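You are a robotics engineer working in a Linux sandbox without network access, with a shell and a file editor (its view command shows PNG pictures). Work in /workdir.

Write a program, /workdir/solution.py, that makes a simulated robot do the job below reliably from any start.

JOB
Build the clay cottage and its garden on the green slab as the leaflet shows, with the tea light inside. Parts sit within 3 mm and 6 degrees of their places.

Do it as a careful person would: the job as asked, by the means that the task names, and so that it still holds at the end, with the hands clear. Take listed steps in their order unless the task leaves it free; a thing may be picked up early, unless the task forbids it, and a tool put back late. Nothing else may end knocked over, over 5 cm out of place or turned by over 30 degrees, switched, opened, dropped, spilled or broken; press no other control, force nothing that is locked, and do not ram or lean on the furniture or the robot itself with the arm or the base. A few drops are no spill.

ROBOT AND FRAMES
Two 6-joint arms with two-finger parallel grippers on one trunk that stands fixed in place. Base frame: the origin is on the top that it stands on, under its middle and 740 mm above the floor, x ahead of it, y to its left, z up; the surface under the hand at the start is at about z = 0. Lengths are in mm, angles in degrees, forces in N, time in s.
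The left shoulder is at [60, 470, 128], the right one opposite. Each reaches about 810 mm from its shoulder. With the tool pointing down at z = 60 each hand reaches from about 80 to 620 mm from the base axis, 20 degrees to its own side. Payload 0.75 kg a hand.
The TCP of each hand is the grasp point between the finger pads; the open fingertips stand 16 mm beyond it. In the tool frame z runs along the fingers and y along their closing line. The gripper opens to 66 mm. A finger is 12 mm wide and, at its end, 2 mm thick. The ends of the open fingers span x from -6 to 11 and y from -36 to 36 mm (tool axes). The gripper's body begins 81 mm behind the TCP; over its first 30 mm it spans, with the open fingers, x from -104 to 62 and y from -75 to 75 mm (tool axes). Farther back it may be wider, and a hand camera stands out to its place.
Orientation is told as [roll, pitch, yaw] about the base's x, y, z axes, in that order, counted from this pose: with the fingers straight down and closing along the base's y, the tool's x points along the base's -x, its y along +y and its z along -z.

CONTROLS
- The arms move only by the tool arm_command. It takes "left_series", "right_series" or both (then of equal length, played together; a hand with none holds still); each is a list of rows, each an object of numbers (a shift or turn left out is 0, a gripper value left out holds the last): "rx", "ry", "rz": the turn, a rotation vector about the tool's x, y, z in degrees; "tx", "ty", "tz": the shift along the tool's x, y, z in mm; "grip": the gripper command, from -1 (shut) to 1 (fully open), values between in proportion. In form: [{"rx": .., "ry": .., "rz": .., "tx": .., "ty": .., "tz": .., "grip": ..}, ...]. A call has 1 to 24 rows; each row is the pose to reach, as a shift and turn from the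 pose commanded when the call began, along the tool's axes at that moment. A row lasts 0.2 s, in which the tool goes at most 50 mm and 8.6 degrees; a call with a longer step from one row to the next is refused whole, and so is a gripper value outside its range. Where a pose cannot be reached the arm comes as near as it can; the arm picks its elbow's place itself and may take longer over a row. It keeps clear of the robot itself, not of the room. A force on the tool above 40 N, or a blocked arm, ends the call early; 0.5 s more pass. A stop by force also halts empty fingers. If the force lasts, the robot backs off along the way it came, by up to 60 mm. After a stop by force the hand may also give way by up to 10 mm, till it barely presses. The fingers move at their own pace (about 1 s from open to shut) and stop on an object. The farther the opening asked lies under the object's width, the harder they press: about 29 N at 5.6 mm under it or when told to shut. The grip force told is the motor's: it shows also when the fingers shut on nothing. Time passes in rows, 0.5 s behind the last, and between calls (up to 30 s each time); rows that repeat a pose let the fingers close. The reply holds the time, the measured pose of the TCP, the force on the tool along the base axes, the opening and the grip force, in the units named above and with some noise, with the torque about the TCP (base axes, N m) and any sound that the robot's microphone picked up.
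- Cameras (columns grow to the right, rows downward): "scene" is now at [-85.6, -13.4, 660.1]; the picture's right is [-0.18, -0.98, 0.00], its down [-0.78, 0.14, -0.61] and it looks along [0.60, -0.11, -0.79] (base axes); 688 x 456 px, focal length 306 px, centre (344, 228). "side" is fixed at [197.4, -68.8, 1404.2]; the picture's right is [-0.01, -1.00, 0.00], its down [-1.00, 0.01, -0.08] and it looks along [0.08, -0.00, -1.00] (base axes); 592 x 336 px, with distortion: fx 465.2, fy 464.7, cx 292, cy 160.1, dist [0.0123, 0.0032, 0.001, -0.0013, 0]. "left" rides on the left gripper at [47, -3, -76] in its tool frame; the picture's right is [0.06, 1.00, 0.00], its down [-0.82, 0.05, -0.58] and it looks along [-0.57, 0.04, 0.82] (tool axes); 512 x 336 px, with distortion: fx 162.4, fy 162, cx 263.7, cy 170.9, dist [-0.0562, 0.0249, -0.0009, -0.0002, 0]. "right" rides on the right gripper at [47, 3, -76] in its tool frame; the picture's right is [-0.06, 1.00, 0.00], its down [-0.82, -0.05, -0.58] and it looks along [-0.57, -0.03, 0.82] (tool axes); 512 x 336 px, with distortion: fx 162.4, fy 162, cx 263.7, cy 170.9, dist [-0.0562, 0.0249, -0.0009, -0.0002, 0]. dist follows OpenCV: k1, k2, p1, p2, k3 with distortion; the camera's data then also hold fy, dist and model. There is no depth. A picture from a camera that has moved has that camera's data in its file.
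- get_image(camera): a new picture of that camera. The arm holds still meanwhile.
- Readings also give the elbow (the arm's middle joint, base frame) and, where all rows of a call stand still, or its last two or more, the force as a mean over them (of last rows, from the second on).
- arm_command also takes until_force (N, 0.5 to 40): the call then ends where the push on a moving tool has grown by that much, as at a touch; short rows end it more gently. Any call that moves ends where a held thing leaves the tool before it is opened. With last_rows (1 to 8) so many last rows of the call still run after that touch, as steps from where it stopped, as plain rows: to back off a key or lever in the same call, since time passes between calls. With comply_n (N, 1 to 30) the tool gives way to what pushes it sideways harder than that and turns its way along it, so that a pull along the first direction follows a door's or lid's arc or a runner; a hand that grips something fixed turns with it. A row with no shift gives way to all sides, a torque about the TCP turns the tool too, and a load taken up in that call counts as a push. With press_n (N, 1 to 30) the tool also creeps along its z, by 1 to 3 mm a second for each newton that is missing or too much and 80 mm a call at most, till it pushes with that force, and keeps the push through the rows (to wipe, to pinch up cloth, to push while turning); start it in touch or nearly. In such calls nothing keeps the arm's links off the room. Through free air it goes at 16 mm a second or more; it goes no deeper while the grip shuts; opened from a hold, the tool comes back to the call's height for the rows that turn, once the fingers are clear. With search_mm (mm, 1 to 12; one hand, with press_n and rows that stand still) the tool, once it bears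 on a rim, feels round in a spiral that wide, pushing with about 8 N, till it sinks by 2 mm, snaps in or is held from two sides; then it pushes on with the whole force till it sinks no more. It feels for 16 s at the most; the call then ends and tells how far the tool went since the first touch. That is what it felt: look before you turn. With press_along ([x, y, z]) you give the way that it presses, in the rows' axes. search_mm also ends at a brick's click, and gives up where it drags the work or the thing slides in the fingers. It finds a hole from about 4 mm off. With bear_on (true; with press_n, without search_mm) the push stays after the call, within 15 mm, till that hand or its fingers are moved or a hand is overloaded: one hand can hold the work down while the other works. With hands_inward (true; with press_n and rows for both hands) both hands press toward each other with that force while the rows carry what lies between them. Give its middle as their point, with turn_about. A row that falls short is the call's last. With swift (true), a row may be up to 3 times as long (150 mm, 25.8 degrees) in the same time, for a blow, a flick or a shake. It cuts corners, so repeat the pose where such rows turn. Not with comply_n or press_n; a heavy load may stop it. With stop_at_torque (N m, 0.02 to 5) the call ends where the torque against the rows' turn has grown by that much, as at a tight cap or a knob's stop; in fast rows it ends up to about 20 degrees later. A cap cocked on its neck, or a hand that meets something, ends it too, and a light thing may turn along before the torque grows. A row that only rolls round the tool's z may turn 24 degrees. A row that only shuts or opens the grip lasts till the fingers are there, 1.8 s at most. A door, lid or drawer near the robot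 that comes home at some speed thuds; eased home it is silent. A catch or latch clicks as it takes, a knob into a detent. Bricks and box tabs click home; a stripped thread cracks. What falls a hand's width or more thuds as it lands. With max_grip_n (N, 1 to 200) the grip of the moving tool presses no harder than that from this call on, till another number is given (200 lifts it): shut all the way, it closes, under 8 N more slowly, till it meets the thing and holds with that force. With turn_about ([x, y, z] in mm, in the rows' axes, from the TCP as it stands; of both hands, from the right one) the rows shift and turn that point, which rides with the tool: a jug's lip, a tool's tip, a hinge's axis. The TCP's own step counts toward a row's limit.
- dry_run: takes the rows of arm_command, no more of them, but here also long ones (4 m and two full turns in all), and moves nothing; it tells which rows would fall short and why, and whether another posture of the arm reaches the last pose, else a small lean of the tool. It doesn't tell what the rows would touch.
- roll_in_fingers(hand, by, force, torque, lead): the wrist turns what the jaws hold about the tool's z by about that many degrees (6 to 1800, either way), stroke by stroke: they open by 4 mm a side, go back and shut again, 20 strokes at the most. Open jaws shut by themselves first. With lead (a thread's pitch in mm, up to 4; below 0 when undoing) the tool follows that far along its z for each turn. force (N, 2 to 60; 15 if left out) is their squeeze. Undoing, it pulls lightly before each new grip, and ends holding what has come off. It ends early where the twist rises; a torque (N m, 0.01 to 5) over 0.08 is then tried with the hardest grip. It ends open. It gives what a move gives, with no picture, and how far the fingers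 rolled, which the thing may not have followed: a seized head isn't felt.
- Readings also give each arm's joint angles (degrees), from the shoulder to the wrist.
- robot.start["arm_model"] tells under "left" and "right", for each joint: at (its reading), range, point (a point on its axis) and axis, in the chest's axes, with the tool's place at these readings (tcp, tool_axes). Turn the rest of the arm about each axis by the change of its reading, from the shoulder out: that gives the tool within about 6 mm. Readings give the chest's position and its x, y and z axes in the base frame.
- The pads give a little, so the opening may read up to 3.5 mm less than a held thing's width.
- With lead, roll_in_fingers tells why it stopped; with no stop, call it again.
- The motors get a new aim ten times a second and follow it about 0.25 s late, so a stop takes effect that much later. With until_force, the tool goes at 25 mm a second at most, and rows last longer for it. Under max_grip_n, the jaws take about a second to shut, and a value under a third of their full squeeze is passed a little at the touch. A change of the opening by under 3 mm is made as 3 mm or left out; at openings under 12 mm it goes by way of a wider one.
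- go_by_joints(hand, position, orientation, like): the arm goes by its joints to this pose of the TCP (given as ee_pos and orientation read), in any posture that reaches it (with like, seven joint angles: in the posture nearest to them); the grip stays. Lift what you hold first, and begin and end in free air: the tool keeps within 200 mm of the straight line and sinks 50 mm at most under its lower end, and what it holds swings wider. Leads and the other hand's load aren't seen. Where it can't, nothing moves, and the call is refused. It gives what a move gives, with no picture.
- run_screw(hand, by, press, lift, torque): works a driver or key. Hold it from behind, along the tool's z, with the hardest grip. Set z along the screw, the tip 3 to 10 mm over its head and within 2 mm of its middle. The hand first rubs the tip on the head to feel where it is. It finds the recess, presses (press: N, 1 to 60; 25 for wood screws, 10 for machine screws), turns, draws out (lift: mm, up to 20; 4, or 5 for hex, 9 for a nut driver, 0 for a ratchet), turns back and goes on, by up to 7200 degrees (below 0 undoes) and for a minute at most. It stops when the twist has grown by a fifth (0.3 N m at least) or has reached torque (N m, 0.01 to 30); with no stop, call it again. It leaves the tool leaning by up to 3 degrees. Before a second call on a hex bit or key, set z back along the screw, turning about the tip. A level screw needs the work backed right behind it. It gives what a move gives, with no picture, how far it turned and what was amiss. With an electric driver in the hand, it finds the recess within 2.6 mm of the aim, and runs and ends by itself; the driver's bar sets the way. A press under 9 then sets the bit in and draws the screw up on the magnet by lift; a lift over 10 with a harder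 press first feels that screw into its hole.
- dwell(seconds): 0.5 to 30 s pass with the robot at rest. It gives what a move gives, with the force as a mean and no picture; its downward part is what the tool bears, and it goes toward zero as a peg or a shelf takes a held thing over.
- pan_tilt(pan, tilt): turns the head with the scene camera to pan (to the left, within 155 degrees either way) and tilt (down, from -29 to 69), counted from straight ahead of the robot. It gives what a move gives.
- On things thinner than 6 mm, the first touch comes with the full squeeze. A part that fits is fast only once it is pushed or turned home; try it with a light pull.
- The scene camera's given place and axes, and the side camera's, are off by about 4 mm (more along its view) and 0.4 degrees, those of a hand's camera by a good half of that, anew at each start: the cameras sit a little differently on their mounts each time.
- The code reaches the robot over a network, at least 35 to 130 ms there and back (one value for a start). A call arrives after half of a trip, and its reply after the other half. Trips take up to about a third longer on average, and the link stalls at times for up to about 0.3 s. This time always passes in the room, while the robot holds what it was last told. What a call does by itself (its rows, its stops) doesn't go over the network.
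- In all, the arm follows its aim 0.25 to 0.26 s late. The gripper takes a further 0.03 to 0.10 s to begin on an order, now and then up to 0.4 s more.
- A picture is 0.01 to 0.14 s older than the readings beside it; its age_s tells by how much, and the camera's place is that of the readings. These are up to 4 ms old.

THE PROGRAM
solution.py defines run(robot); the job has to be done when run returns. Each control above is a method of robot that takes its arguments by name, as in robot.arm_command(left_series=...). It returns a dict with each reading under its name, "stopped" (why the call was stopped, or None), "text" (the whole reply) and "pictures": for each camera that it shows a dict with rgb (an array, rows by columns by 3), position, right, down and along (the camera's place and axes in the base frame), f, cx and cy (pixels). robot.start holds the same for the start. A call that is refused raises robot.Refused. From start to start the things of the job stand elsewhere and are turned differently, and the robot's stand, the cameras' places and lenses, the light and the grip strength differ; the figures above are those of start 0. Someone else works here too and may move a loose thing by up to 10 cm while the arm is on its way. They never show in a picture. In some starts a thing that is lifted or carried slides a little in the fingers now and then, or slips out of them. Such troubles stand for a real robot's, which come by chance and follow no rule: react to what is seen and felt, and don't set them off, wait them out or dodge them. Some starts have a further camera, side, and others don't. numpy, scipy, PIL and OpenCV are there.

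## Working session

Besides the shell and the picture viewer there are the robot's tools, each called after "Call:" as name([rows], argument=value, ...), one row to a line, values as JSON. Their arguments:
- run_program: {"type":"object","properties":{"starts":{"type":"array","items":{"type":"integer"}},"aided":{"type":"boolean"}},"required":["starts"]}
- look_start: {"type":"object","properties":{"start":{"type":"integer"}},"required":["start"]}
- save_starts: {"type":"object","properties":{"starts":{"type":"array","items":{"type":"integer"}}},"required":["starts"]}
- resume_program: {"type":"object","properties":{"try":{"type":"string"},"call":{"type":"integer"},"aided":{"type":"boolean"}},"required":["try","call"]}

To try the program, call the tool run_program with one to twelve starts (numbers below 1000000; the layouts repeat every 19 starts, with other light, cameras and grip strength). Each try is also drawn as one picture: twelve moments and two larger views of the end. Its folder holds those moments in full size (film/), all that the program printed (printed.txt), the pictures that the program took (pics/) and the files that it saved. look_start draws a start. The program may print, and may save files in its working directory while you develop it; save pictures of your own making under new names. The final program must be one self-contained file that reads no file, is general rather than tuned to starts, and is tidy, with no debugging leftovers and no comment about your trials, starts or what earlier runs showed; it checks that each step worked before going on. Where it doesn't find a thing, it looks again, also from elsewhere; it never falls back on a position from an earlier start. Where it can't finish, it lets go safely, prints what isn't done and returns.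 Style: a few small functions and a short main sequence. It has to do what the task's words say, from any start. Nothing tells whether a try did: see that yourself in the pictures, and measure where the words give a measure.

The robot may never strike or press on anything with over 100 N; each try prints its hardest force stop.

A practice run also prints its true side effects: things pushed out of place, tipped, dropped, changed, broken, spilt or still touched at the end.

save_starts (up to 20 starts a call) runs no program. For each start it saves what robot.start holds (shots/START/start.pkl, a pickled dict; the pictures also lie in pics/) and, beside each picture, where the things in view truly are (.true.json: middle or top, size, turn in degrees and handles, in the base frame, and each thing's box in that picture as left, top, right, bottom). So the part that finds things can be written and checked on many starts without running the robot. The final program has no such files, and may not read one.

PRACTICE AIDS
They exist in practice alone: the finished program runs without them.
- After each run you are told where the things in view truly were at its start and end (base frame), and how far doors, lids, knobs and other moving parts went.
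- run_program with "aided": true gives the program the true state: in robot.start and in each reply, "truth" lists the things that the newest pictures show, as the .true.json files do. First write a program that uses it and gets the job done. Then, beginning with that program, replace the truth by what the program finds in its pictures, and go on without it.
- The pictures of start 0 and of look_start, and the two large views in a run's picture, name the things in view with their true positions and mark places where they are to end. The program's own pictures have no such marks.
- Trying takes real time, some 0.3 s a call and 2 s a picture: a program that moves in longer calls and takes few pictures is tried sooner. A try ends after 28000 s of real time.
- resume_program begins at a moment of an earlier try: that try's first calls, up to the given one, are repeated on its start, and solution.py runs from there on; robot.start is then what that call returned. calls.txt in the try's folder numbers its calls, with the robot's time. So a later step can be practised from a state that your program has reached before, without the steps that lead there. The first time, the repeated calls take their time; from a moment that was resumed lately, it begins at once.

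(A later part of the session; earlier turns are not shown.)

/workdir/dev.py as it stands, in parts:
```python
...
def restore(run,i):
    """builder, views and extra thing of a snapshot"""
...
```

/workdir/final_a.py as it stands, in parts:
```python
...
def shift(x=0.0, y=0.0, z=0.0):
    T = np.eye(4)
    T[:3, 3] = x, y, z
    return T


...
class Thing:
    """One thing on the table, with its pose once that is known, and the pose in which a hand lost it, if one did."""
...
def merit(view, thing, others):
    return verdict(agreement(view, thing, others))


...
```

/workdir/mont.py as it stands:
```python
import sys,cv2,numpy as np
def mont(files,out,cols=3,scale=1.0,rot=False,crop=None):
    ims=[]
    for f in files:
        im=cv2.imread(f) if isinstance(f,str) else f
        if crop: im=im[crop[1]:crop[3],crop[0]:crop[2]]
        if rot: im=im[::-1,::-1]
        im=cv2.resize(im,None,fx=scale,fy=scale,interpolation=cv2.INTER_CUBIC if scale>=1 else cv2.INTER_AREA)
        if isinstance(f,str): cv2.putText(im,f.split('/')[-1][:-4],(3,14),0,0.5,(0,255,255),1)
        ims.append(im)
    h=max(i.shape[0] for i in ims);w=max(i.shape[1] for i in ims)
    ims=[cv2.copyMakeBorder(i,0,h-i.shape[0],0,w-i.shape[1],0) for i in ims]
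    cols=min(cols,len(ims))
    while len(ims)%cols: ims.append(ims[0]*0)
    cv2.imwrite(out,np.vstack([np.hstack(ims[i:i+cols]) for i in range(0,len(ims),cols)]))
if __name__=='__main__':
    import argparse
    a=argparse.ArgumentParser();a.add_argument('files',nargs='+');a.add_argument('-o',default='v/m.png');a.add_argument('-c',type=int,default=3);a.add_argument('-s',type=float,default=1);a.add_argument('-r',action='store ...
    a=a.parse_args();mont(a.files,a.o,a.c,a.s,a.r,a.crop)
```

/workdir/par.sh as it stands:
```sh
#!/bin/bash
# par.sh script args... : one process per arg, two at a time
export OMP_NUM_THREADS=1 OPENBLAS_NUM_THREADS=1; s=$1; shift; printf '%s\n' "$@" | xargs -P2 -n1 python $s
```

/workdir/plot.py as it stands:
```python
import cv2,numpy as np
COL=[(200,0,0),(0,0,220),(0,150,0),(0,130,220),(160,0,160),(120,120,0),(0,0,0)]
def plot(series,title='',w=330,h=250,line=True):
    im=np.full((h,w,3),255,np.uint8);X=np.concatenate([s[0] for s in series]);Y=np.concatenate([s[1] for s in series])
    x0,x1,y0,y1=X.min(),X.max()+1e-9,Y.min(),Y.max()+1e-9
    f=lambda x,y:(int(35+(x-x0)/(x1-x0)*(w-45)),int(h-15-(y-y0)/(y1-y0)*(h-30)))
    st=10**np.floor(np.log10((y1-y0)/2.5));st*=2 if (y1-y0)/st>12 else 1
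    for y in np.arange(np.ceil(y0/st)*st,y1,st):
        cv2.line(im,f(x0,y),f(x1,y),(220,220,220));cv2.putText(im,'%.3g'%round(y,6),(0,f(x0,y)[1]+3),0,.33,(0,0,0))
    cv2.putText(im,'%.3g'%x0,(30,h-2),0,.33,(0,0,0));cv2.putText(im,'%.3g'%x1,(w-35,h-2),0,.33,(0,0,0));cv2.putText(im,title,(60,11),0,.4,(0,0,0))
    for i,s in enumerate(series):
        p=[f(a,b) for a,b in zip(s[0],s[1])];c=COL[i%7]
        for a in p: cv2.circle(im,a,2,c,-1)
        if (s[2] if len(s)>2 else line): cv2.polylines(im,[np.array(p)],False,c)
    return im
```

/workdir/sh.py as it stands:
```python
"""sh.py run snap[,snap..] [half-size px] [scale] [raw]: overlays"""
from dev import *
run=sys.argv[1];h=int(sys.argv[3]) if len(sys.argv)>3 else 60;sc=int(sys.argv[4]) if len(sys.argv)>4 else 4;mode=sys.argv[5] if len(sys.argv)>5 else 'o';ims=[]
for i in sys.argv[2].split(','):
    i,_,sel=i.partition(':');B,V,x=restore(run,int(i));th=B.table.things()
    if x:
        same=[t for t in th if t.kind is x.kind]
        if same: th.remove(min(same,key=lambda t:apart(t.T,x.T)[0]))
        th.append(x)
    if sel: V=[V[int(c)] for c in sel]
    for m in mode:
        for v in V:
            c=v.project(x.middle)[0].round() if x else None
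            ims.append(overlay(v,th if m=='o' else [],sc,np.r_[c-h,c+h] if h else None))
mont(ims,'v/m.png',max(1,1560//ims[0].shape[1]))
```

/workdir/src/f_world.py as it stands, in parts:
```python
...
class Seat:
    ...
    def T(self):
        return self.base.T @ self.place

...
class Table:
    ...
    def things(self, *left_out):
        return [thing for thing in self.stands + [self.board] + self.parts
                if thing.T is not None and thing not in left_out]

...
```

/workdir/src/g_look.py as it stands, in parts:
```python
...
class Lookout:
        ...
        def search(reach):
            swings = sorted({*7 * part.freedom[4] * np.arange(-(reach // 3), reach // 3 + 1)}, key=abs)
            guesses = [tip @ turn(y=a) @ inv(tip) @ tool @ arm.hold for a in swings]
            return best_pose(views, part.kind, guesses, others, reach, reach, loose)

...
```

Call:
run_program(starts=[181,182,183,184,185,186,187,188,189,192], aided=false)

```text
start 181: the program ran to its end; ended at 1462 s after 754 calls; force stops 0; side effects: none; picture: runs/027_start181/film.png
truly, at the start (base frame, mm): green clay garden slab middle [354.0, 18.0, 19.0], turned -77.0 degrees; battery tea light middle [208.0, -103.0, 26.0], turned 163.0 degrees; cottage back wall middle [476.0, 230.0, 46.0], turned -90.0 degrees; cottage doorway wall middle [421.0, 230.0, 46.0], turned -90.0 degrees; blue clay door middle [256.0, 230.0, 42.0], turned -90.0 degrees; cottage gable wall middle [366.0, 230.0, 57.0], turned -90.0 degrees; cottage gable wall middle [311.0, 230.0, 57.0], turned -90.0 degrees; red clay roof middle [456.0, -210.0, 41.0], turned -90.0 degrees; square clay chimney middle [511.0, -394.0, 25.0], turned 139.0 degrees; clay tree trunk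 middle [446.0, -385.0, 44.0], turned -90.0 degrees; clay tree crown middle [341.0, -200.0, 30.0], turned -90.0 degrees; white clay fence middle [381.0, -355.0, 36.0], turned -90.0 degrees; red clay toadstool middle [253.0, -157.0, 27.0], turned 25.0 degrees; red clay toadstool middle [188.0, -393.0, 9.0], turned 97.0 degrees; red clay toadstool middle [195.0, -234.0, 18.0], turned 11.0 degrees; slab rack middle [371.0, 230.0, 18.0], turned -90.0 degrees
truly, at the end (base frame, mm): green clay garden slab middle [354.0, 18.0, 19.0], turned -77.0 degrees; battery tea light middle [365.0, 52.0, 40.0], turned 175.0 degrees; cottage back wall middle [396.0, 58.0, 49.0], turned -77.0 degrees; cottage doorway wall middle [334.0, 44.0, 49.0], turned -77.0 degrees; blue clay door middle [331.0, 58.0, 40.0], turned -77.0 degrees; cottage gable wall middle [374.0, 9.0, 71.0], turned 13.0 degrees; cottage gable wall middle [355.0, 93.0, 71.0], turned 12.0 degrees; red clay roof middle [365.0, 51.0, 103.0], turned -78.0 degrees; square clay chimney middle [371.0, 25.0, 139.0], turned -167.0 degrees; clay tree trunk middle [405.0, -50.0, 46.0], turned 18.0 degrees; clay tree crown middle [405.0, -51.0, 84.0], turned -137.0 degrees; white clay fence middle [310.0, -51.0, 38.0], turned 103.0 degrees; red clay toadstool middle [281.0, 92.0, 35.0], turned -88.0 degrees; red clay toadstool middle [356.0, -72.0, 35.0], turned -169.0 degrees; red clay toadstool middle [288.0, 6.0, 35.0], turned 174.0 degrees; garden pieces block middle [361.0, -355.0, 18.0], turned -90.0 degrees
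Trying again: the roof is not where it was seen.
The cottage and its garden are built.

start 182: the program ran to its end; ended at 1366 s after 750 calls; force stops 0; side effects: none; picture: runs/027_start182/film.png
truly, at the start (base frame, mm): green clay garden slab middle [361.0, 0.0, 19.0], turned -90.0 degrees; battery tea light middle [266.0, -207.0, 26.0], turned 136.0 degrees; cottage back wall middle [476.0, 230.0, 46.0], turned -90.0 degrees; cottage doorway wall middle [421.0, 230.0, 46.0], turned -90.0 degrees; blue clay door middle [256.0, 230.0, 42.0], turned -90.0 degrees; cottage gable wall middle [366.0, 230.0, 57.0], turned -90.0 degrees; cottage gable wall middle [311.0, 230.0, 57.0], turned -90.0 degrees; red clay roof middle [456.0, -210.0, 41.0], turned -90.0 degrees; square clay chimney middle [509.0, -430.0, 25.0], turned 105.0 degrees; clay tree trunk middle [446.0, -385.0, 44.0], turned -90.0 degrees; clay tree crown middle [341.0, -200.0, 30.0], turned -90.0 degrees; white clay fence middle [381.0, -355.0, 36.0], turned -90.0 degrees; red clay toadstool middle [285.0, -142.0, 27.0], turned -40.0 degrees; red clay toadstool middle [181.0, -177.0, 18.0], turned 109.0 degrees; red clay toadstool middle [178.0, -397.0, 18.0], turned -38.0 degrees; slab rack middle [371.0, 230.0, 18.0], turned -90.0 degrees
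truly, at the end (base frame, mm): green clay garden slab middle [361.0, 0.0, 19.0], turned -90.0 degrees; battery tea light middle [379.0, 30.0, 40.0], turned 67.0 degrees; cottage back wall middle [412.0, 30.0, 49.0], turned -90.0 degrees; cottage doorway wall middle [348.0, 30.0, 49.0], turned -90.0 degrees; blue clay door middle [348.0, 44.0, 40.0], turned -90.0 degrees; cottage gable wall middle [380.0, -13.0, 71.0], turned 0.0 degrees; cottage gable wall middle [380.0, 73.0, 71.0], turned 0.0 degrees; red clay roof middle [380.0, 31.0, 103.0], turned -90.0 degrees; square clay chimney middle [380.0, 4.0, 139.0], turned 90.0 degrees; clay tree trunk middle [397.0, -78.0, 46.0], turned 22.0 degrees; clay tree crown middle [397.0, -77.0, 84.0], turned -143.0 degrees; white clay fence middle [304.0, -57.0, 38.0], turned -90.0 degrees; red clay toadstool middle [307.0, 88.0, 35.0], turned -116.0 degrees; red clay toadstool middle [294.0, 4.0, 35.0], turned -90.0 degrees; red clay toadstool middle [343.0, -87.0, 35.0], turned 104.0 degrees; garden pieces block middle [362.0, -355.0, 18.0], turned -90.0 degrees
Trying again: the right arm didn't get there (out of reach).
The cottage and its garden are built.

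start 183: the program ran to its end; ended at 1405 s after 737 calls; force stops 0; side effects: none; picture: runs/027_start183/film.png
truly, at the start (base frame, mm): green clay garden slab middle [401.0, -31.0, 19.0], turned -173.0 degrees; battery tea light middle [172.0, 4.0, 17.0], turned -134.0 degrees; cottage back wall middle [476.0, 180.0, 46.0], turned -90.0 degrees; cottage doorway wall middle [421.0, 180.0, 46.0], turned -90.0 degrees; blue clay door middle [256.0, 180.0, 42.0], turned -90.0 degrees; cottage gable wall middle [366.0, 180.0, 57.0], turned -90.0 degrees; cottage gable wall middle [311.0, 180.0, 57.0], turned -90.0 degrees; red clay roof middle [467.0, -223.0, 41.0], turned -103.0 degrees; square clay chimney middle [417.0, -513.0, 16.0], turned 26.0 degrees; clay tree trunk middle [446.0, -435.0, 44.0], turned -90.0 degrees; clay tree crown middle [341.0, -250.0, 30.0], turned -90.0 degrees; white clay fence middle [381.0, -405.0, 36.0], turned -90.0 degrees; red clay toadstool middle [230.0, -105.0, 27.0], turned 69.0 degrees; red clay toadstool middle [229.0, -315.0, 27.0], turned -143.0 degrees; red clay toadstool middle [188.0, -347.0, 18.0], turned 4.0 degrees; slab rack middle [371.0, 180.0, 18.0], turned -90.0 degrees
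truly, at the end (base frame, mm): green clay garden slab middle [401.0, -31.0, 19.0], turned -173.0 degrees; battery tea light middle [434.0, -44.0, 40.0], turned -36.0 degrees; cottage back wall middle [437.0, -77.0, 49.0], turned -173.0 degrees; cottage doorway wall middle [429.0, -13.0, 49.0], turned -172.0 degrees; blue clay door middle [443.0, -11.0, 40.0], turned -172.0 degrees; cottage gable wall middle [476.0, -39.0, 71.0], turned -83.0 degrees; cottage gable wall middle [391.0, -50.0, 71.0], turned -83.0 degrees; red clay roof middle [433.0, -45.0, 103.0], turned -173.0 degrees; square clay chimney middle [407.0, -48.0, 139.0], turned 98.0 degrees; clay tree trunk middle [328.0, -75.0, 46.0], turned 33.0 degrees; clay tree crown middle [328.0, -75.0, 84.0], turned -180.0 degrees; white clay fence middle [336.0, 20.0, 38.0], turned 7.0 degrees; red clay toadstool middle [481.0, 35.0, 35.0], turned 82.0 degrees; red clay toadstool middle [396.0, 36.0, 35.0], turned 2.0 degrees; red clay toadstool middle [312.0, -24.0, 35.0], turned 107.0 degrees; garden pieces block middle [361.0, -405.0, 18.0], turned -90.0 degrees
The cottage and its garden are built.

start 184: the program ran to its end; ended at 1399 s after 738 calls; force stops 0; side effects: none; picture: runs/027_start184/film.png
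truly, at the start (base frame, mm): green clay garden slab middle [368.0, 18.0, 19.0], turned -75.0 degrees; battery tea light middle [220.0, -26.0, 26.0], turned 33.0 degrees; cottage back wall middle [476.0, 230.0, 46.0], turned -90.0 degrees; cottage doorway wall middle [421.0, 230.0, 46.0], turned -90.0 degrees; blue clay door middle [256.0, 230.0, 42.0], turned -90.0 degrees; cottage gable wall middle [366.0, 230.0, 57.0], turned -90.0 degrees; cottage gable wall middle [311.0, 230.0, 57.0], turned -90.0 degrees; red clay roof middle [456.0, -210.0, 41.0], turned -90.0 degrees; square clay chimney middle [522.0, -337.0, 25.0], turned 60.0 degrees; clay tree trunk middle [446.0, -385.0, 44.0], turned -90.0 degrees; clay tree crown middle [341.0, -200.0, 30.0], turned -90.0 degrees; white clay fence middle [381.0, -355.0, 36.0], turned -90.0 degrees; red clay toadstool middle [175.0, -220.0, 18.0], turned 58.0 degrees; red clay toadstool middle [261.0, -225.0, 27.0], turned -105.0 degrees; red clay toadstool middle [193.0, -137.0, 18.0], turned -161.0 degrees; slab rack middle [371.0, 230.0, 18.0], turned -90.0 degrees
truly, at the end (base frame, mm): green clay garden slab middle [368.0, 18.0, 19.0], turned -75.0 degrees; battery tea light middle [378.0, 51.0, 40.0], turned 29.0 degrees; cottage back wall middle [408.0, 59.0, 49.0], turned -75.0 degrees; cottage doorway wall middle [347.0, 43.0, 49.0], turned -75.0 degrees; blue clay door middle [343.0, 56.0, 40.0], turned -75.0 degrees; cottage gable wall middle [389.0, 9.0, 71.0], turned 15.0 degrees; cottage gable wall middle [367.0, 92.0, 71.0], turned 15.0 degrees; red clay roof middle [377.0, 52.0, 103.0], turned -75.0 degrees; square clay chimney middle [384.0, 26.0, 139.0], turned -165.0 degrees; clay tree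 trunk middle [422.0, -48.0, 46.0], turned 34.0 degrees; clay tree crown middle [422.0, -49.0, 84.0], turned -135.0 degrees; white clay fence middle [327.0, -53.0, 38.0], turned 105.0 degrees; red clay toadstool middle [374.0, -71.0, 35.0], turned -60.0 degrees; red clay toadstool middle [303.0, 4.0, 35.0], turned 98.0 degrees; red clay toadstool middle [292.0, 89.0, 35.0], turned 50.0 degrees; garden pieces block middle [360.0, -355.0, 18.0], turned -90.0 degrees
The cottage and its garden are built.

start 185: the program ran to its end; ended at 1598 s after 804 calls; force stops 0; side effects: none; picture: runs/027_start185/film.png
truly, at the start (base frame, mm): green clay garden slab middle [378.0, -58.0, 19.0], turned -95.0 degrees; battery tea light middle [227.0, -102.0, 26.0], turned 38.0 degrees; cottage back wall middle [476.0, 180.0, 46.0], turned -90.0 degrees; cottage doorway wall middle [421.0, 180.0, 46.0], turned -90.0 degrees; blue clay door middle [256.0, 180.0, 42.0], turned -90.0 degrees; cottage gable wall middle [366.0, 180.0, 57.0], turned -90.0 degrees; cottage gable wall middle [311.0, 180.0, 57.0], turned -90.0 degrees; red clay roof middle [456.0, -260.0, 41.0], turned -90.0 degrees; square clay chimney middle [378.0, -533.0, 16.0], turned -12.0 degrees; clay tree trunk middle [446.0, -435.0, 44.0], turned -90.0 degrees; clay tree crown middle [341.0, -250.0, 30.0], turned -90.0 degrees; white clay fence middle [381.0, -405.0, 36.0], turned -90.0 degrees; red clay toadstool middle [177.0, -381.0, 18.0], turned 7.0 degrees; red clay toadstool middle [209.0, -449.0, 27.0], turned -16.0 degrees; red clay toadstool middle [164.0, -330.0, 18.0], turned 170.0 degrees; garden pieces block middle [361.0, -405.0, 18.0], turned -90.0 degrees
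truly, at the end (base frame, mm): green clay garden slab middle [378.0, -58.0, 19.0], turned -95.0 degrees; battery tea light middle [399.0, -30.0, 40.0], turned -50.0 degrees; cottage back wall middle [430.0, -32.0, 49.0], turned -95.0 degrees; cottage doorway wall middle [367.0, -26.0, 49.0], turned -95.0 degrees; blue clay door middle [368.0, -13.0, 40.0], turned -95.0 degrees; cottage gable wall middle [394.0, -73.0, 71.0], turned -5.0 degrees; cottage gable wall middle [402.0, 13.0, 71.0], turned -5.0 degrees; red clay roof middle [398.0, -29.0, 103.0], turned -95.0 degrees; square clay chimney middle [396.0, -55.0, 139.0], turned 175.0 degrees; clay tree trunk middle [406.0, -138.0, 46.0], turned 22.0 degrees; clay tree crown middle [406.0, -138.0, 84.0], turned 16.0 degrees; white clay fence middle [315.0, -110.0, 38.0], turned 85.0 degrees; red clay toadstool middle [312.0, -49.0, 35.0], turned 135.0 degrees; red clay toadstool middle [353.0, -143.0, 35.0], turned 108.0 degrees; red clay toadstool middle [331.0, 35.0, 35.0], turned -132.0 degrees; garden pieces block middle [360.0, -405.0, 18.0], turned -90.0 degrees
Trying again: the crown is not where it was seen.
Trying again: the right arm didn't get there (out of reach).
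Trying again: the toadstool has shifted in the fingers.
Trying again: the toadstool has shifted in the fingers.
The cottage and its garden are built.

start 186: the program ran to its end; ended at 1497 s after 772 calls; force stops 0; side effects: none; picture: runs/027_start186/film.png
truly, at the start (base frame, mm): green clay garden slab middle [325.0, 8.0, 19.0], turned -63.0 degrees; battery tea light middle [64.0, -181.0, 17.0], turned 96.0 degrees; cottage back wall middle [426.0, 230.0, 46.0], turned -90.0 degrees; cottage doorway wall middle [371.0, 230.0, 46.0], turned -90.0 degrees; blue clay door middle [206.0, 230.0, 42.0], turned -90.0 degrees; cottage gable wall middle [316.0, 230.0, 57.0], turned -90.0 degrees; cottage gable wall middle [261.0, 230.0, 57.0], turned -90.0 degrees; red clay roof middle [406.0, -210.0, 41.0], turned -90.0 degrees; square clay chimney middle [435.0, -463.0, 10.0], turned 172.0 degrees; clay tree trunk middle [396.0, -385.0, 44.0], turned -90.0 degrees; clay tree crown middle [291.0, -200.0, 30.0], turned -90.0 degrees; white clay fence middle [331.0, -355.0, 36.0], turned -90.0 degrees; red clay toadstool middle [158.0, -306.0, 27.0], turned 35.0 degrees; red clay toadstool middle [220.0, -216.0, 27.0], turned 118.0 degrees; red clay toadstool middle [276.0, -355.0, 33.0], turned -90.0 degrees; cottage ware board middle [321.0, 0.0, 5.0], turned -90.0 degrees
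truly, at the end (base frame, mm): green clay garden slab middle [325.0, 8.0, 19.0], turned -63.0 degrees; battery tea light middle [328.0, 43.0, 40.0], turned -24.0 degrees; cottage back wall middle [357.0, 58.0, 49.0], turned -63.0 degrees; cottage doorway wall middle [299.0, 29.0, 49.0], turned -63.0 degrees; blue clay door middle [293.0, 41.0, 40.0], turned -63.0 degrees; cottage gable wall middle [348.0, 5.0, 71.0], turned 27.0 degrees; cottage gable wall middle [309.0, 82.0, 71.0], turned 27.0 degrees; red clay roof middle [329.0, 44.0, 103.0], turned -63.0 degrees; square clay chimney middle [340.0, 21.0, 139.0], turned 27.0 degrees; clay tree trunk middle [392.0, -46.0, 46.0], turned 48.0 degrees; clay tree crown middle [393.0, -46.0, 84.0], turned -131.0 degrees; white clay fence middle [300.0, -69.0, 38.0], turned 117.0 degrees; red clay toadstool middle [236.0, 62.0, 35.0], turned -102.0 degrees; red clay toadstool middle [264.0, -19.0, 35.0], turned -30.0 degrees; red clay toadstool middle [349.0, -79.0, 35.0], turned 171.0 degrees; garden pieces block middle [312.0, -355.0, 18.0], turned -90.0 degrees
Trying again: the toadstool has moved.
The cottage and its garden are built.

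start 187: the program ran to its end; ended at 1345 s after 733 calls; force stops 0; side effects: none; picture: runs/027_start187/film.png
truly, at the start (base frame, mm): green clay garden slab middle [361.0, 0.0, 19.0], turned -90.0 degrees; battery tea light middle [239.0, 11.0, 26.0], turned 11.0 degrees; cottage back wall middle [476.0, 230.0, 46.0], turned -90.0 degrees; cottage doorway wall middle [421.0, 230.0, 46.0], turned -90.0 degrees; blue clay door middle [256.0, 230.0, 42.0], turned -90.0 degrees; cottage gable wall middle [366.0, 230.0, 57.0], turned -90.0 degrees; cottage gable wall middle [311.0, 230.0, 57.0], turned -90.0 degrees; red clay roof middle [456.0, -210.0, 41.0], turned -90.0 degrees; square clay chimney middle [568.0, -325.0, 10.0], turned -91.0 degrees; clay tree trunk middle [446.0, -385.0, 44.0], turned -90.0 degrees; clay tree crown middle [341.0, -200.0, 30.0], turned -90.0 degrees; white clay fence middle [381.0, -355.0, 36.0], turned -90.0 degrees; red clay toadstool middle [172.0, -202.0, 18.0], turned 35.0 degrees; red clay toadstool middle [253.0, -221.0, 27.0], turned -173.0 degrees; red clay toadstool middle [170.0, -321.0, 18.0], turned -50.0 degrees; slab rack middle [371.0, 230.0, 18.0], turned -90.0 degrees
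truly, at the end (base frame, mm): green clay garden slab middle [361.0, 0.0, 19.0], turned -90.0 degrees; battery tea light middle [379.0, 31.0, 40.0], turned 26.0 degrees; cottage back wall middle [411.0, 30.0, 49.0], turned -90.0 degrees; cottage doorway wall middle [347.0, 30.0, 49.0], turned -90.0 degrees; blue clay door middle [347.0, 44.0, 40.0], turned -90.0 degrees; cottage gable wall middle [380.0, -13.0, 71.0], turned 0.0 degrees; cottage gable wall middle [380.0, 73.0, 71.0], turned 0.0 degrees; red clay roof middle [380.0, 31.0, 103.0], turned -90.0 degrees; square clay chimney middle [379.0, 5.0, 139.0], turned 90.0 degrees; clay tree trunk middle [396.0, -78.0, 46.0], turned 24.0 degrees; clay tree crown middle [396.0, -77.0, 84.0], turned -143.0 degrees; white clay fence middle [303.0, -57.0, 38.0], turned 90.0 degrees; red clay toadstool middle [295.0, 3.0, 35.0], turned -148.0 degrees; red clay toadstool middle [307.0, 89.0, 35.0], turned 68.0 degrees; red clay toadstool middle [343.0, -87.0, 35.0], turned 172.0 degrees; garden pieces block middle [361.0, -355.0, 18.0], turned -90.0 degrees
The cottage and its garden are built.

start 188: the program ran to its end; ended at 1929 s after 965 calls; force stops 0; side effects: none; picture: runs/027_start188/film.png
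truly, at the start (base frame, mm): green clay garden slab middle [404.0, 17.0, 19.0], turned -179.0 degrees; battery tea light middle [151.0, -215.0, 17.0], turned 31.0 degrees; cottage back wall middle [476.0, 230.0, 46.0], turned -90.0 degrees; cottage doorway wall middle [421.0, 230.0, 46.0], turned -90.0 degrees; blue clay door middle [256.0, 230.0, 42.0], turned -90.0 degrees; cottage gable wall middle [366.0, 230.0, 57.0], turned -90.0 degrees; cottage gable wall middle [311.0, 230.0, 57.0], turned -90.0 degrees; red clay roof middle [456.0, -210.0, 41.0], turned -90.0 degrees; square clay chimney middle [566.0, -435.0, 10.0], turned 104.0 degrees; clay tree trunk middle [446.0, -385.0, 44.0], turned -90.0 degrees; clay tree crown middle [341.0, -200.0, 30.0], turned -90.0 degrees; white clay fence middle [381.0, -355.0, 36.0], turned -90.0 degrees; red clay toadstool middle [248.0, -46.0, 27.0], turned -1.0 degrees; red clay toadstool middle [210.0, -328.0, 27.0], turned -142.0 degrees; red clay toadstool middle [189.0, -270.0, 18.0], turned 81.0 degrees; slab rack middle [371.0, 230.0, 18.0], turned -90.0 degrees
truly, at the end (base frame, mm): green clay garden slab middle [404.0, 17.0, 19.0], turned -179.0 degrees; battery tea light middle [435.0, 0.0, 40.0], turned -82.0 degrees; cottage back wall middle [436.0, -33.0, 49.0], turned 1.0 degrees; cottage doorway wall middle [435.0, 31.0, 49.0], turned -179.0 degrees; blue clay door middle [448.0, 32.0, 40.0], turned 2.0 degrees; cottage gable wall middle [479.0, -1.0, 71.0], turned -89.0 degrees; cottage gable wall middle [392.0, -3.0, 71.0], turned -89.0 degrees; red clay roof middle [436.0, -2.0, 103.0], turned -179.0 degrees; square clay chimney middle [410.0, -2.0, 139.0], turned -89.0 degrees; clay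 tree trunk middle [327.0, -20.0, 46.0], turned 24.0 degrees; clay tree crown middle [327.0, -19.0, 84.0], turned -172.0 degrees; white clay fence middle [345.0, 74.0, 38.0], turned 0.0 degrees; red clay toadstool middle [492.0, 73.0, 35.0], turned -31.0 degrees; red clay toadstool middle [316.0, 33.0, 35.0], turned -112.0 degrees; red clay toadstool middle [406.0, 83.0, 35.0], turned 156.0 degrees; garden pieces block middle [362.0, -355.0, 18.0], turned -90.0 degrees
Trying again: the chimney has moved.
Trying again: the chimney has moved.
Trying again: the chimney has moved.
Trying again: the chimney has moved.
Trying again: the chimney has moved.
Trying again: the chimney has moved.
Trying again: the chimney has moved.
Trying again: the toadstool has shifted in the fingers.
The cottage and its garden are built.

start 189: the program ran to its end; ended at 1547 s after 789 calls; force stops 0; side effects: none; picture: runs/027_start189/film.png
truly, at the start (base frame, mm): green clay garden slab middle [363.0, -51.0, 19.0], turned -173.0 degrees; battery tea light middle [73.0, -134.0, 17.0], turned -115.0 degrees; cottage back wall middle [426.0, 180.0, 46.0], turned -90.0 degrees; cottage doorway wall middle [371.0, 180.0, 46.0], turned -90.0 degrees; blue clay door middle [206.0, 180.0, 42.0], turned -90.0 degrees; cottage gable wall middle [316.0, 180.0, 57.0], turned -90.0 degrees; cottage gable wall middle [261.0, 180.0, 57.0], turned -90.0 degrees; red clay roof middle [406.0, -260.0, 41.0], turned -90.0 degrees; square clay chimney middle [511.0, -326.0, 16.0], turned 113.0 degrees; clay tree trunk middle [396.0, -435.0, 44.0], turned -90.0 degrees; clay tree crown middle [291.0, -250.0, 30.0], turned -90.0 degrees; white clay fence middle [331.0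, -405.0, 36.0], turned -90.0 degrees; red clay toadstool middle [142.0, -138.0, 18.0], turned -118.0 degrees; red clay toadstool middle [137.0, -288.0, 9.0], turned -101.0 degrees; red clay toadstool middle [276.0, -405.0, 33.0], turned -90.0 degrees; slab rack middle [321.0, 180.0, 18.0], turned -90.0 degrees
truly, at the end (base frame, mm): green clay garden slab middle [363.0, -51.0, 19.0], turned -173.0 degrees; battery tea light middle [395.0, -66.0, 40.0], turned -113.0 degrees; cottage back wall middle [399.0, -97.0, 49.0], turned -173.0 degrees; cottage doorway wall middle [392.0, -34.0, 49.0], turned -173.0 degrees; blue clay door middle [405.0, -32.0, 40.0], turned -173.0 degrees; cottage gable wall middle [438.0, -60.0, 71.0], turned -83.0 degrees; cottage gable wall middle [353.0, -71.0, 71.0], turned -83.0 degrees; red clay roof middle [396.0, -65.0, 103.0], turned -173.0 degrees; square clay chimney middle [370.0, -69.0, 139.0], turned 7.0 degrees; clay tree trunk middle [290.0, -95.0, 46.0], turned 45.0 degrees; clay tree crown middle [290.0, -95.0, 84.0], turned 179.0 degrees; white clay fence middle [299.0, 0.0, 38.0], turned 7.0 degrees; red clay toadstool middle [444.0, 14.0, 35.0], turned -83.0 degrees; red clay toadstool middle [358.0, 16.0, 35.0], turned 53.0 degrees; red clay toadstool middle [274.0, -44.0, 35.0], turned 37.0 degrees; garden pieces block middle [311.0, -405.0, 18.0], turned -90.0 degrees
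The cottage and its garden are built.

start 192: the program ran to its end; ended at 1445 s after 769 calls; force stops 0; side effects: none; picture: runs/027_start192/film.png
truly, at the start (base frame, mm): green clay garden slab middle [361.0, 0.0, 19.0], turned -90.0 degrees; battery tea light middle [195.0, -28.0, 23.0], turned 31.0 degrees; cottage back wall middle [476.0, 230.0, 46.0], turned -90.0 degrees; cottage doorway wall middle [421.0, 230.0, 46.0], turned -90.0 degrees; blue clay door middle [256.0, 230.0, 42.0], turned -90.0 degrees; cottage gable wall middle [366.0, 230.0, 57.0], turned -90.0 degrees; cottage gable wall middle [311.0, 230.0, 57.0], turned -90.0 degrees; red clay roof middle [456.0, -210.0, 41.0], turned -90.0 degrees; square clay chimney middle [512.0, -384.0, 25.0], turned 18.0 degrees; clay tree trunk middle [446.0, -385.0, 44.0], turned -90.0 degrees; clay tree crown middle [341.0, -200.0, 30.0], turned -90.0 degrees; white clay fence middle [381.0, -355.0, 36.0], turned -90.0 degrees; red clay toadstool middle [249.0, -127.0, 27.0], turned -9.0 degrees; red clay toadstool middle [188.0, -256.0, 18.0], turned -130.0 degrees; red clay toadstool middle [228.0, -206.0, 26.0], turned 136.0 degrees; garden pieces block middle [361.0, -355.0, 18.0], turned -90.0 degrees
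truly, at the end (base frame, mm): green clay garden slab middle [361.0, 0.0, 19.0], turned -90.0 degrees; battery tea light middle [380.0, 30.0, 40.0], turned 82.0 degrees; cottage back wall middle [411.0, 30.0, 49.0], turned -90.0 degrees; cottage doorway wall middle [347.0, 30.0, 49.0], turned -90.0 degrees; blue clay door middle [348.0, 44.0, 40.0], turned -90.0 degrees; cottage gable wall middle [380.0, -13.0, 71.0], turned 0.0 degrees; cottage gable wall middle [380.0, 73.0, 71.0], turned 0.0 degrees; red clay roof middle [380.0, 31.0, 103.0], turned -90.0 degrees; square clay chimney middle [380.0, 5.0, 139.0], turned -180.0 degrees; clay tree trunk middle [396.0, -78.0, 46.0], turned 19.0 degrees; clay tree crown middle [397.0, -78.0, 84.0], turned -150.0 degrees; white clay fence middle [304.0, -57.0, 38.0], turned -90.0 degrees; red clay toadstool middle [307.0, 88.0, 35.0], turned 23.0 degrees; red clay toadstool middle [344.0, -88.0, 35.0], turned 71.0 degrees; red clay toadstool middle [294.0, 3.0, 35.0], turned 82.0 degrees; garden pieces block middle [362.0, -355.0, 18.0], turned -90.0 degrees
The cottage and its garden are built.
```

```bash
cd /workdir; awk '/FILL chimney/{f=1} /FILL trunk/{f=0} f' runs/027_start188/notes.txt | grep -v "refresh\|stand merit\|over gate" | cut -c1-170 | head -70; grep -B8 -A3 "TROUBLE the toad" runs/027_start188/notes.txt | grep -v "refresh\|stand merit" | cut -c1-220
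```

```text
[394] ==== FILL chimney
[401] reconcile 0.38 0.37 39.77 27.78
[404] reconcile 0.39 0.38 39.38 17.47
[404] locate chimney (570.8 -436 9.8) 89.08 0.39 from (570.6 -436.1 10) #69
[404] route right 90 (-3 0 22) seat
[409] recheck (0.2 0.2 -0.72 0.03 0.58 0.07) 0.34 #70
[409] TROUBLE the chimney has moved
[413] ==== FILL chimney
[420] reconcile 0.36 0.36 40.52 42.38
[425] locate chimney (571 -435.8 10.1) 88.65 0.60 from (571 -435.7 9) #72
[425] route right 90 (-3 0 22) seat
[429] recheck (-0.09 0.2 -0.69 0.38 0.87 -0.49) 0.37 #73
[429] TROUBLE the chimney has moved
[433] ==== FILL chimney
[440] reconcile 0.34 0.38 60.38 45.31
[445] locate chimney (570.9 -435.8 9.8) 89.34 0.58 from (571 -435.8 9.2) #75
[445] route right 90 (-3 0 22) seat
[449] recheck (0.05 -0.35 -0.72 -0.32 0.41 0.08) 0.37 #76
[449] TROUBLE the chimney has moved
[453] ==== FILL chimney
[460] reconcile 0.38 0.37 42.60 41.18
[465] locate chimney (571 -435.9 10) 88.97 0.63 from (570.9 -436.2 8.9) #78
[465] route right 90 (-3 0 22) seat
[469] recheck (0.15 -0.21 -0.59 -0.25 0.29 0.02) 0.35 #79
[469] TROUBLE the chimney has moved
[473] ==== FILL chimney
[480] reconcile 0.37 0.37 39.73 40.62
[485] locate chimney (570.8 -435.9 10) 88.80 0.60 from (571.1 -436.1 9.3) #81
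[485] route right 90 (-3 0 22) seat
[489] recheck (0.14 -0.12 -0.68 -0.32 0.32 0.17) 0.35 #82
[489] TROUBLE the chimney has moved
[493] ==== FILL chimney
[500] reconcile 0.38 0.39 40.11 40.79
[505] locate chimney (570.9 -435.9 9.8) 89.02 0.61 from (570.9 -436 9.2) #84
[505] route right 90 (-3 0 22) seat
[509] recheck (0.12 -0.19 -0.53 0.26 0.42 -0.01) 0.38 #85
[509] TROUBLE the chimney has moved
[513] ==== FILL chimney
[520] reconcile 0.36 0.35 41.53 40.98
[525] locate chimney (571 -435.7 10) 89.24 0.63 from (571 -436 9.2) #87
[525] route right 90 (-3 0 22) seat
[530] recheck (0.02 -0.27 -0.69 0.17 -0.14 -0.04) 0.35 #88
[530] TROUBLE the chimney has moved
[534] ==== FILL chimney
[541] reconcile 0.32 0.32 55.93 33.70
[546] locate chimney (571 -435.8 10.1) 88.63 0.61 from (571.1 -436 9.4) #90
[546] route right 115 (-3 0 21) > left -15 (0 0 23) seat
[550] recheck (0.51 0.01 -0.9 0.56 0.81 0.14) 0.56 #91
[551] at grasp (0.52 0.23 0.27 0.09 0.08 -0.14)
[552] shut 19.40 (-0.4 1.1 0.2 -0.2 -0.2 -0.2)
[560] gauge slip (-1.2 -0.7 -0.3 0 -2.2 0) merit 0.44 off None corr (0 0 0 0 0 0) doubt (0.07 0.1 0.06 0.2 0.03 0.1) #92
[565] recheck (0.7 -0.7 0.5 -2.3 0.9 1.8) 0.67 #93
[571] at grasp (-1.5 0.2 -1.3 0.4 -0.3 -0.5)
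[572] shut 21.40 (-0.8 0.8 -1.7 0 -0.3 0.7)
[584] gauge slip (-1.3 -0.3 0.1 0 -2.4 0) merit 0.54 off (0.1 -1.3 27.3 -0.5 -2.7 0.3) corr (-0.01 -0.5 -0.62 -0.05 -0.24 -0.15) doubt (0.1 0.17 0.12 0.35 0 0) #94
[587] gauge slip (-0.3 -0.1 -0.3 0 -1 0) merit 0.49 off (-0.6 0.8 17.2 -0.1 -1.5 0.2) corr (-0.04 -0.22 -0.28 -0.01 -0.18 -0.01) doubt (0.09 0.19 0.16 0.37 0.01 0) #95
[588] at (-0.1 -0.2 12.7)
[590] gauge slip (-1 0.1 0.1 0 -1.4 0) merit 0.45 off (-0.5 -0.3 13.1 -0.3 -0.9 0) corr (-0.11 -0.43 0.33 0.07 -0.17 -0.03) doubt (0.1 0.2 0.17 0.41 0 0) #96
[590] at (-0.8 -0.1 13.3)
[593] gauge slip (0.7 0 0.1 0 1.2 0) merit 0.51 off (-1.4 0 16 -0.1 1.1 0.1) corr (-0.04 -0.18 0.07 0.09 -0.17 -0.04) doubt (0.1 0.19 0.17 0.38 0 0) #97
[594] at (0.3 -0.9 5.7)
[596] gauge slip (-1.5 0.2 -0.4 0 -2.7 0) merit 0.53 off (2.3 -0.3 5.8 -0.1 -2.9 -0.4) corr (-0.35 -0.04 -0.05 0.14 -0.09 -0.03) doubt (0.1 0.25 0.18 0.49 0 0) #98
[596] at (1 -0.2 6.2)
[599] gauge slip (0.57 0.07 -0.07 0 0.99 0) merit 0.51 off (1.3 -0.3 2.3 -0.5 -1.4 -0.3) corr (-0.36 0.01 -0.14 0.13 -0.09 0) doubt (0.09 0.33 0.21 0.64 0.01 0) #99
[599] at (0.7 -0.1 2.5)
[602] gauge slip (-0.2 0.09 -0.05 0 -0.58 0) merit 0.47 off (0.8 -0.2 2.2 -0.8 -1.5 -0.1) corr (-0.26 0.12 -0.14 0.17 -0.08 -0.02) doubt (0.09 0.31 0.21 0.61 0.01 0) #100
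[602] at (0.1 0.2 2.4)
[605] gauge slip (-0.04 0.05 -0.07 0 -0.16 0) merit 0.50 off (0.6 -0.2 2 -1.3 -1.1 0) corr (-0.19 0.2 0 0.17 -0.1 0.01) doubt (0.09 0.29 0.21 0.56 0.01 0.01) #101
[605] at (0.1 0.4 2.2)
[605] drift (2.1 0 0)
[799] ==== FILL toadstool
[805] locate toadstool (195.1 -269 18.4) 1.03 0.71 from (197.1 -271.1 17.6) #140
[805] route left 60 (0 0 26) seat
[810] recheck (-0.2 -0.5 0.2 -1.1 0.2 0.1) 0.71 #141
[811] at grasp (0.35 0.8 -0.19 -0.22 0.2 0.12)
[812] shut 21.80 (1.6 0 0.6 -0.1 0.4 0.2)
[820] gauge slip (1.1 0.7 -1.5 0.1 6.1 -0.6) merit 0.54 off (-2.5 -0.6 26.4 -0.7 6.1 0) corr (-0.08 0.28 0.1 0 -0.02 -0.06) doubt (0.1 0.2 0.1 0.5 0.4 1.5) #142
[820] TROUBLE the toadstool has shifted in the fingers
[827] ==== FILL toadstool
[827] route left 66 (-1 -1 25) seat left 15 (0 0 26) seat
```

```bash
cd /workdir && grep -B10 -A8 "TROUBLE the toad" runs/027_start185/notes.txt | grep -v "refresh\|stand merit" | cut -c1-220
```

```text
[686] inspect 0.79 (-0.5 -0.4 -0.1 0 1.5 0) #118
[693] ==== FILL toadstool
[699] locate toadstool (212.1 -450.6 26.4) 3.31 0.73 from (211.5 -450.4 27.8) #120
[699] route right -15 (0 0 26) seat
[703] recheck (-0.23 0.03 0.18 -0.24 -0.08 0.46) 0.71 #121
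[704] at grasp (-0.04 -0.69 -0.12 -0.21 -0.03 -0.01)
[705] shut 21.80 (0.2 -1.6 1 0.1 0.1 0.2)
[712] gauge slip (6.1 0.1 -1.3 -0.3 11 0) merit 0.56 off (-3.8 0.6 29.8 0.1 10.9 0) corr (-0.11 0.16 -0.22 0.04 -0.01 -0.02) doubt (0.4 0.6 0.5 1.2 0.7 1.3) #122
[712] TROUBLE the toadstool has shifted in the fingers
[718] ==== FILL toadstool
[718] route right -4 (1 0 23) seat
[724] gauge slip (-7.9 0.1 0 -0.6 -14.4 -0.3) merit 0.71 off (9 3 29 0.9 -14.9 0) corr (-0.1 0.05 0.05 0.03 -0.03 0) doubt (0.5 0.4 0.3 0.9 1 1.4) #124
[724] TROUBLE the toadstool has shifted in the fingers
[730] ==== FILL toadstool
[739] spot toadstool (237.8 -47.6 26.6) 135.00 0.58 (-6.2 -6.4 -6.8 -5.9 -5.9 8.5 4.8 7.6 7.6) #126
[739] ==== FILL toadstool
[745] locate toadstool (235.9 -49.4 27.2) 0.48 0.69 from (237.8 -47.6 26.6) #127
[745] route right 15 (0 0 26) seat
[750] recheck (0.17 -0.16 -0.08 -0.05 -0.3 -0.35) 0.72 #128
```

```bash
cd /workdir && python sh.py 027_start188 73 32 6 ro && awk '/FILL chimney/{f=1} /FILL trunk/{f=0} f' runs/027_start188/notes.txt | grep -v "refresh\|stand merit\|over gate" | cut -c1-170 | tail -n +70; grep "review" runs/027_start188/notes.txt | cut -c1-150
```

```text
[605] drift (2.1 0 0)
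[608] gauge slip (-0.45 -0.01 -0.14 0 -0.86 0) merit 0.49 off (1.1 -0.1 2.3 -1.3 -2.5 0.1) corr (-0.14 0.11 0.01 0.12 -0.12 -0.03) doubt (0.09 0.31 0.21 0.6 0.01 0.01) #1
[608] drift (1.8 0 0)
[611] gauge slip (0.02 -0.05 -0.26 0 -0.21 0) merit 0.50 off (1.2 0.1 2.6 -1.2 -2.8 0.4) corr (-0.16 -0.01 -0.06 0.11 -0.16 -0.02) doubt (0.09 0.29 0.21 0.57 0.01 0.01) #
[611] drift (1.5 0 0)
[614] gauge slip (0.04 0.03 0.41 0 0.43 0) merit 0.56 off (1.1 0.7 1.9 -1 -2.4 0.5) corr (0.14 -0.19 -0.14 0.09 -0.14 -0.03) doubt (0.09 0.27 0.2 0.54 0.01 0.01) #104
[614] drift (1.2 0 0)
[617] gauge slip (-0.2 -0.1 -0.6 0 -1 0) merit 0.52 off (1.5 0.5 2.3 -1.3 -3 0.7) corr (0.36 -0.05 -0.17 0.09 -0.18 -0.01) doubt (0.09 0.27 0.19 0.54 0.01 0.01) #105
[621] inspect 0.58 (1.1 -0.5 0.7 -2.3 -1.5 0.5) #106
[965] review roof (-1.1 1.1 -0.7 0 -0.1 0)
[965] review chimney (0.62 0.48 0.27 0.03 -0.67 0.09) 201.70 (0.65 0.68 0.63 0.53 0.58 0.62)
[965] review crown (0.22 0.34 -0.43 0 0 0) 206.58 (0.82 0.75 0.78 0.82 0.84 0.68)
[965] review fence (-0.1 0.9 -0.2 1.5 0.5 -0.8) 217.42 (0.65 0.65 0.63 0.49 0.57 0.56)
[965] review toadstool (-0.03 0.22 -0.56 -0.16 -0.03 0) 51.36 (0.78 0.71 0.76 0.51 0.63 0.45)
[965] review toadstool (1.3 0.4 -0.6 -0.3 -1.9 0) 63.03 (0.76 0.68 0.8 0.58 0.69 0.69)
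[965] review toadstool (0.2 0.4 -1.3 -0.2 -0.2 0) 69.39 (0.78 0.79 0.8 0.66 0.73 0.44) #165
```

View /workdir/v/m.png

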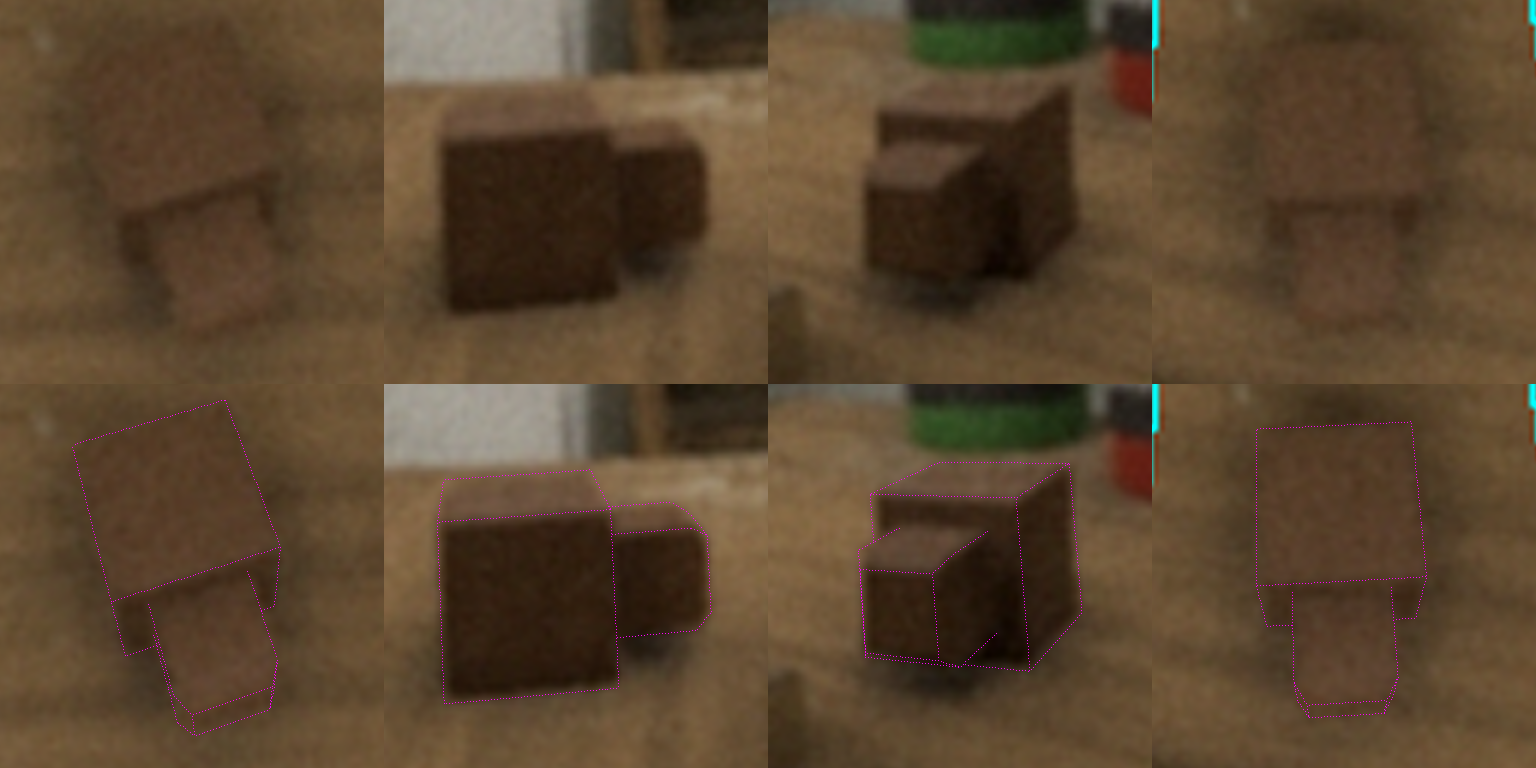

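```bash
cd /workdir && cat > t62.py <<'E'
from dev import *
import dev,re
for r in sys.argv[1:]:
    r=r.split('/')[-1]
    if not os.path.exists(f'runs/{r}/notes.txt') or not os.path.exists(f'runs/{r}/pics'): continue
    for l in open(f'runs/{r}/notes.txt'):
        m=re.search(r'recheck .*\) ([0-9.]+) #(\d+)',l)
        if not m or float(m[1])>0.47: continue
        try: B,V,x=restore(r,int(m[2]))
        except Exception as e: continue
        part=min((p for p in B.table.parts if p.kind is x.kind and p.T is not None),key=lambda p:np.linalg.norm(p.middle-x.middle));o=B.table.things(part);v=V[-1]
        sh=[merit(v,Thing(x.kind,shift(*v.T[:3,:2]@d)@x.T),o) for d in ((4,4),(-4,4),(4,-4),(-4,-4))]
        print(r,m[2],x.kind.name,np.round([merit(u,x,o) for u in V],2),'shifted',np.round([np.mean(sh),max(sh)],2),'diff %.2f'%(merit(v,x,o)-np.mean(sh)),flush=True)
E
./par.sh t62.py runs/01[6-9]_start* runs/02[0-27]_start* 2>&1 | sort | cut -c1-160
```

```text
017_start23 160 chimney [0.28 0.3  0.16] shifted [0.17 0.19] diff -0.01
019_start55 71 chimney [0.39 0.71 0.4 ] shifted [0.16 0.18] diff 0.24
022_start149 101 toadstool [0.73 0.68 0.08] shifted [0.08 0.11] diff -0.00
022_start150 68 chimney [0.45 0.72 0.42 0.46] shifted [0.15 0.16] diff 0.31
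027_start186 119 toadstool [0.51 0.4  0.43 0.36] shifted [0.19 0.21] diff 0.17
027_start188 70 chimney [0.39 0.68 0.41 0.34] shifted [0.16 0.17] diff 0.18
027_start188 73 chimney [0.4  0.67 0.61 0.37] shifted [0.17 0.17] diff 0.20
027_start188 76 chimney [0.42 0.68 0.62 0.37] shifted [0.15 0.17] diff 0.22
027_start188 79 chimney [0.4  0.66 0.64 0.35] shifted [0.16 0.18] diff 0.19
027_start188 82 chimney [0.42 0.67 0.61 0.35] shifted [0.17 0.18] diff 0.19
027_start188 85 chimney [0.41 0.69 0.63 0.38] shifted [0.16 0.17] diff 0.21
027_start188 88 chimney [0.38 0.69 0.64 0.35] shifted [0.16 0.17] diff 0.19
```

```bash
cd /workdir && grep -B7 -A12 "TROUBLE the toad" runs/027_start186/notes.txt | grep -v "refresh\|stand merit" | cut -c1-200; python sh.py 027_start186 119 32 6 ro; grep -h "recheck" runs/0[12]*/notes.txt | awk '{print $(NF-1)}' | sort -n | head -30 | tr '\n' ' '; echo;  grep -h "locate chimney" runs/02[0-27]*/notes.txt | awk '{print $8}' | sort -n | head -30 | tr '\n' ' '
```

```text
[641] ==== FILL toadstool
[648] reconcile 0.39 0.43 14.90 24.12
[652] reconcile 0.43 0.45 11.69 13.13
[652] locate toadstool (281.2 -360.7 46.8) 129.49 0.43 from (275.5 -352.6 44.6) #118
[652] route right 100 (0 0 27) > left 15 (0 0 26) seat
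[657] recheck (-0.55 0.5 -0.07 -0.77 -0.93 -0.52) 0.36 #119
[657] TROUBLE the toadstool has moved
[661] spot toadstool (225.2 -217 26.6) 135.00 0.57 (-7.8 -7.8 -7 -6.7 -6.7 10.1 8.1 3 5.4 7.6) #120
[661] ==== FILL toadstool
[668] locate toadstool (223.5 -215.8 27.7) 0.18 0.69 from (225.2 -217 26.6) #121
[668] route right 15 (0 0 26) seat
[673] recheck (0.12 0.25 -0.07 0.21 0.24 0.33) 0.70 #122
[674] at grasp (0.52 0.52 -0.66 0.24 0.12 0.26)
[675] shut 21.90 (0.4 0.87 0.73 -0.01 0.02 0.07)
[683] gauge slip (-1.2 0.7 -0.1 -0.3 0.2 0.3) merit 0.62 off (0.6 0.4 27.6 0.2 0.2 0) corr (0.09 -0.02 -0.17 -0.07 0.04 -0.01) doubt (0.3 0.2 0.2 0.4 0.5 1.4) #123
[684] over gate 12
0.08 0.28 0.34 0.35 0.35 0.35 0.35 0.36 0.37 0.37 0.38 0.40 0.41 0.46 0.48 0.50 0.52 0.53 0.54 0.54 0.55 0.55 0.56 0.56 0.56 0.57 0.57 0.57 0.57 0.58 
0.22 0.27 0.28 0.38 0.39 0.42 0.45 0.46 0.46 0.47 0.47 0.51 0.52 0.52 0.52 0.52 0.53 0.53 0.53 0.55 0.55 0.56 0.57 0.58 0.58 0.59 0.59 0.60 0.60 0.60 
```

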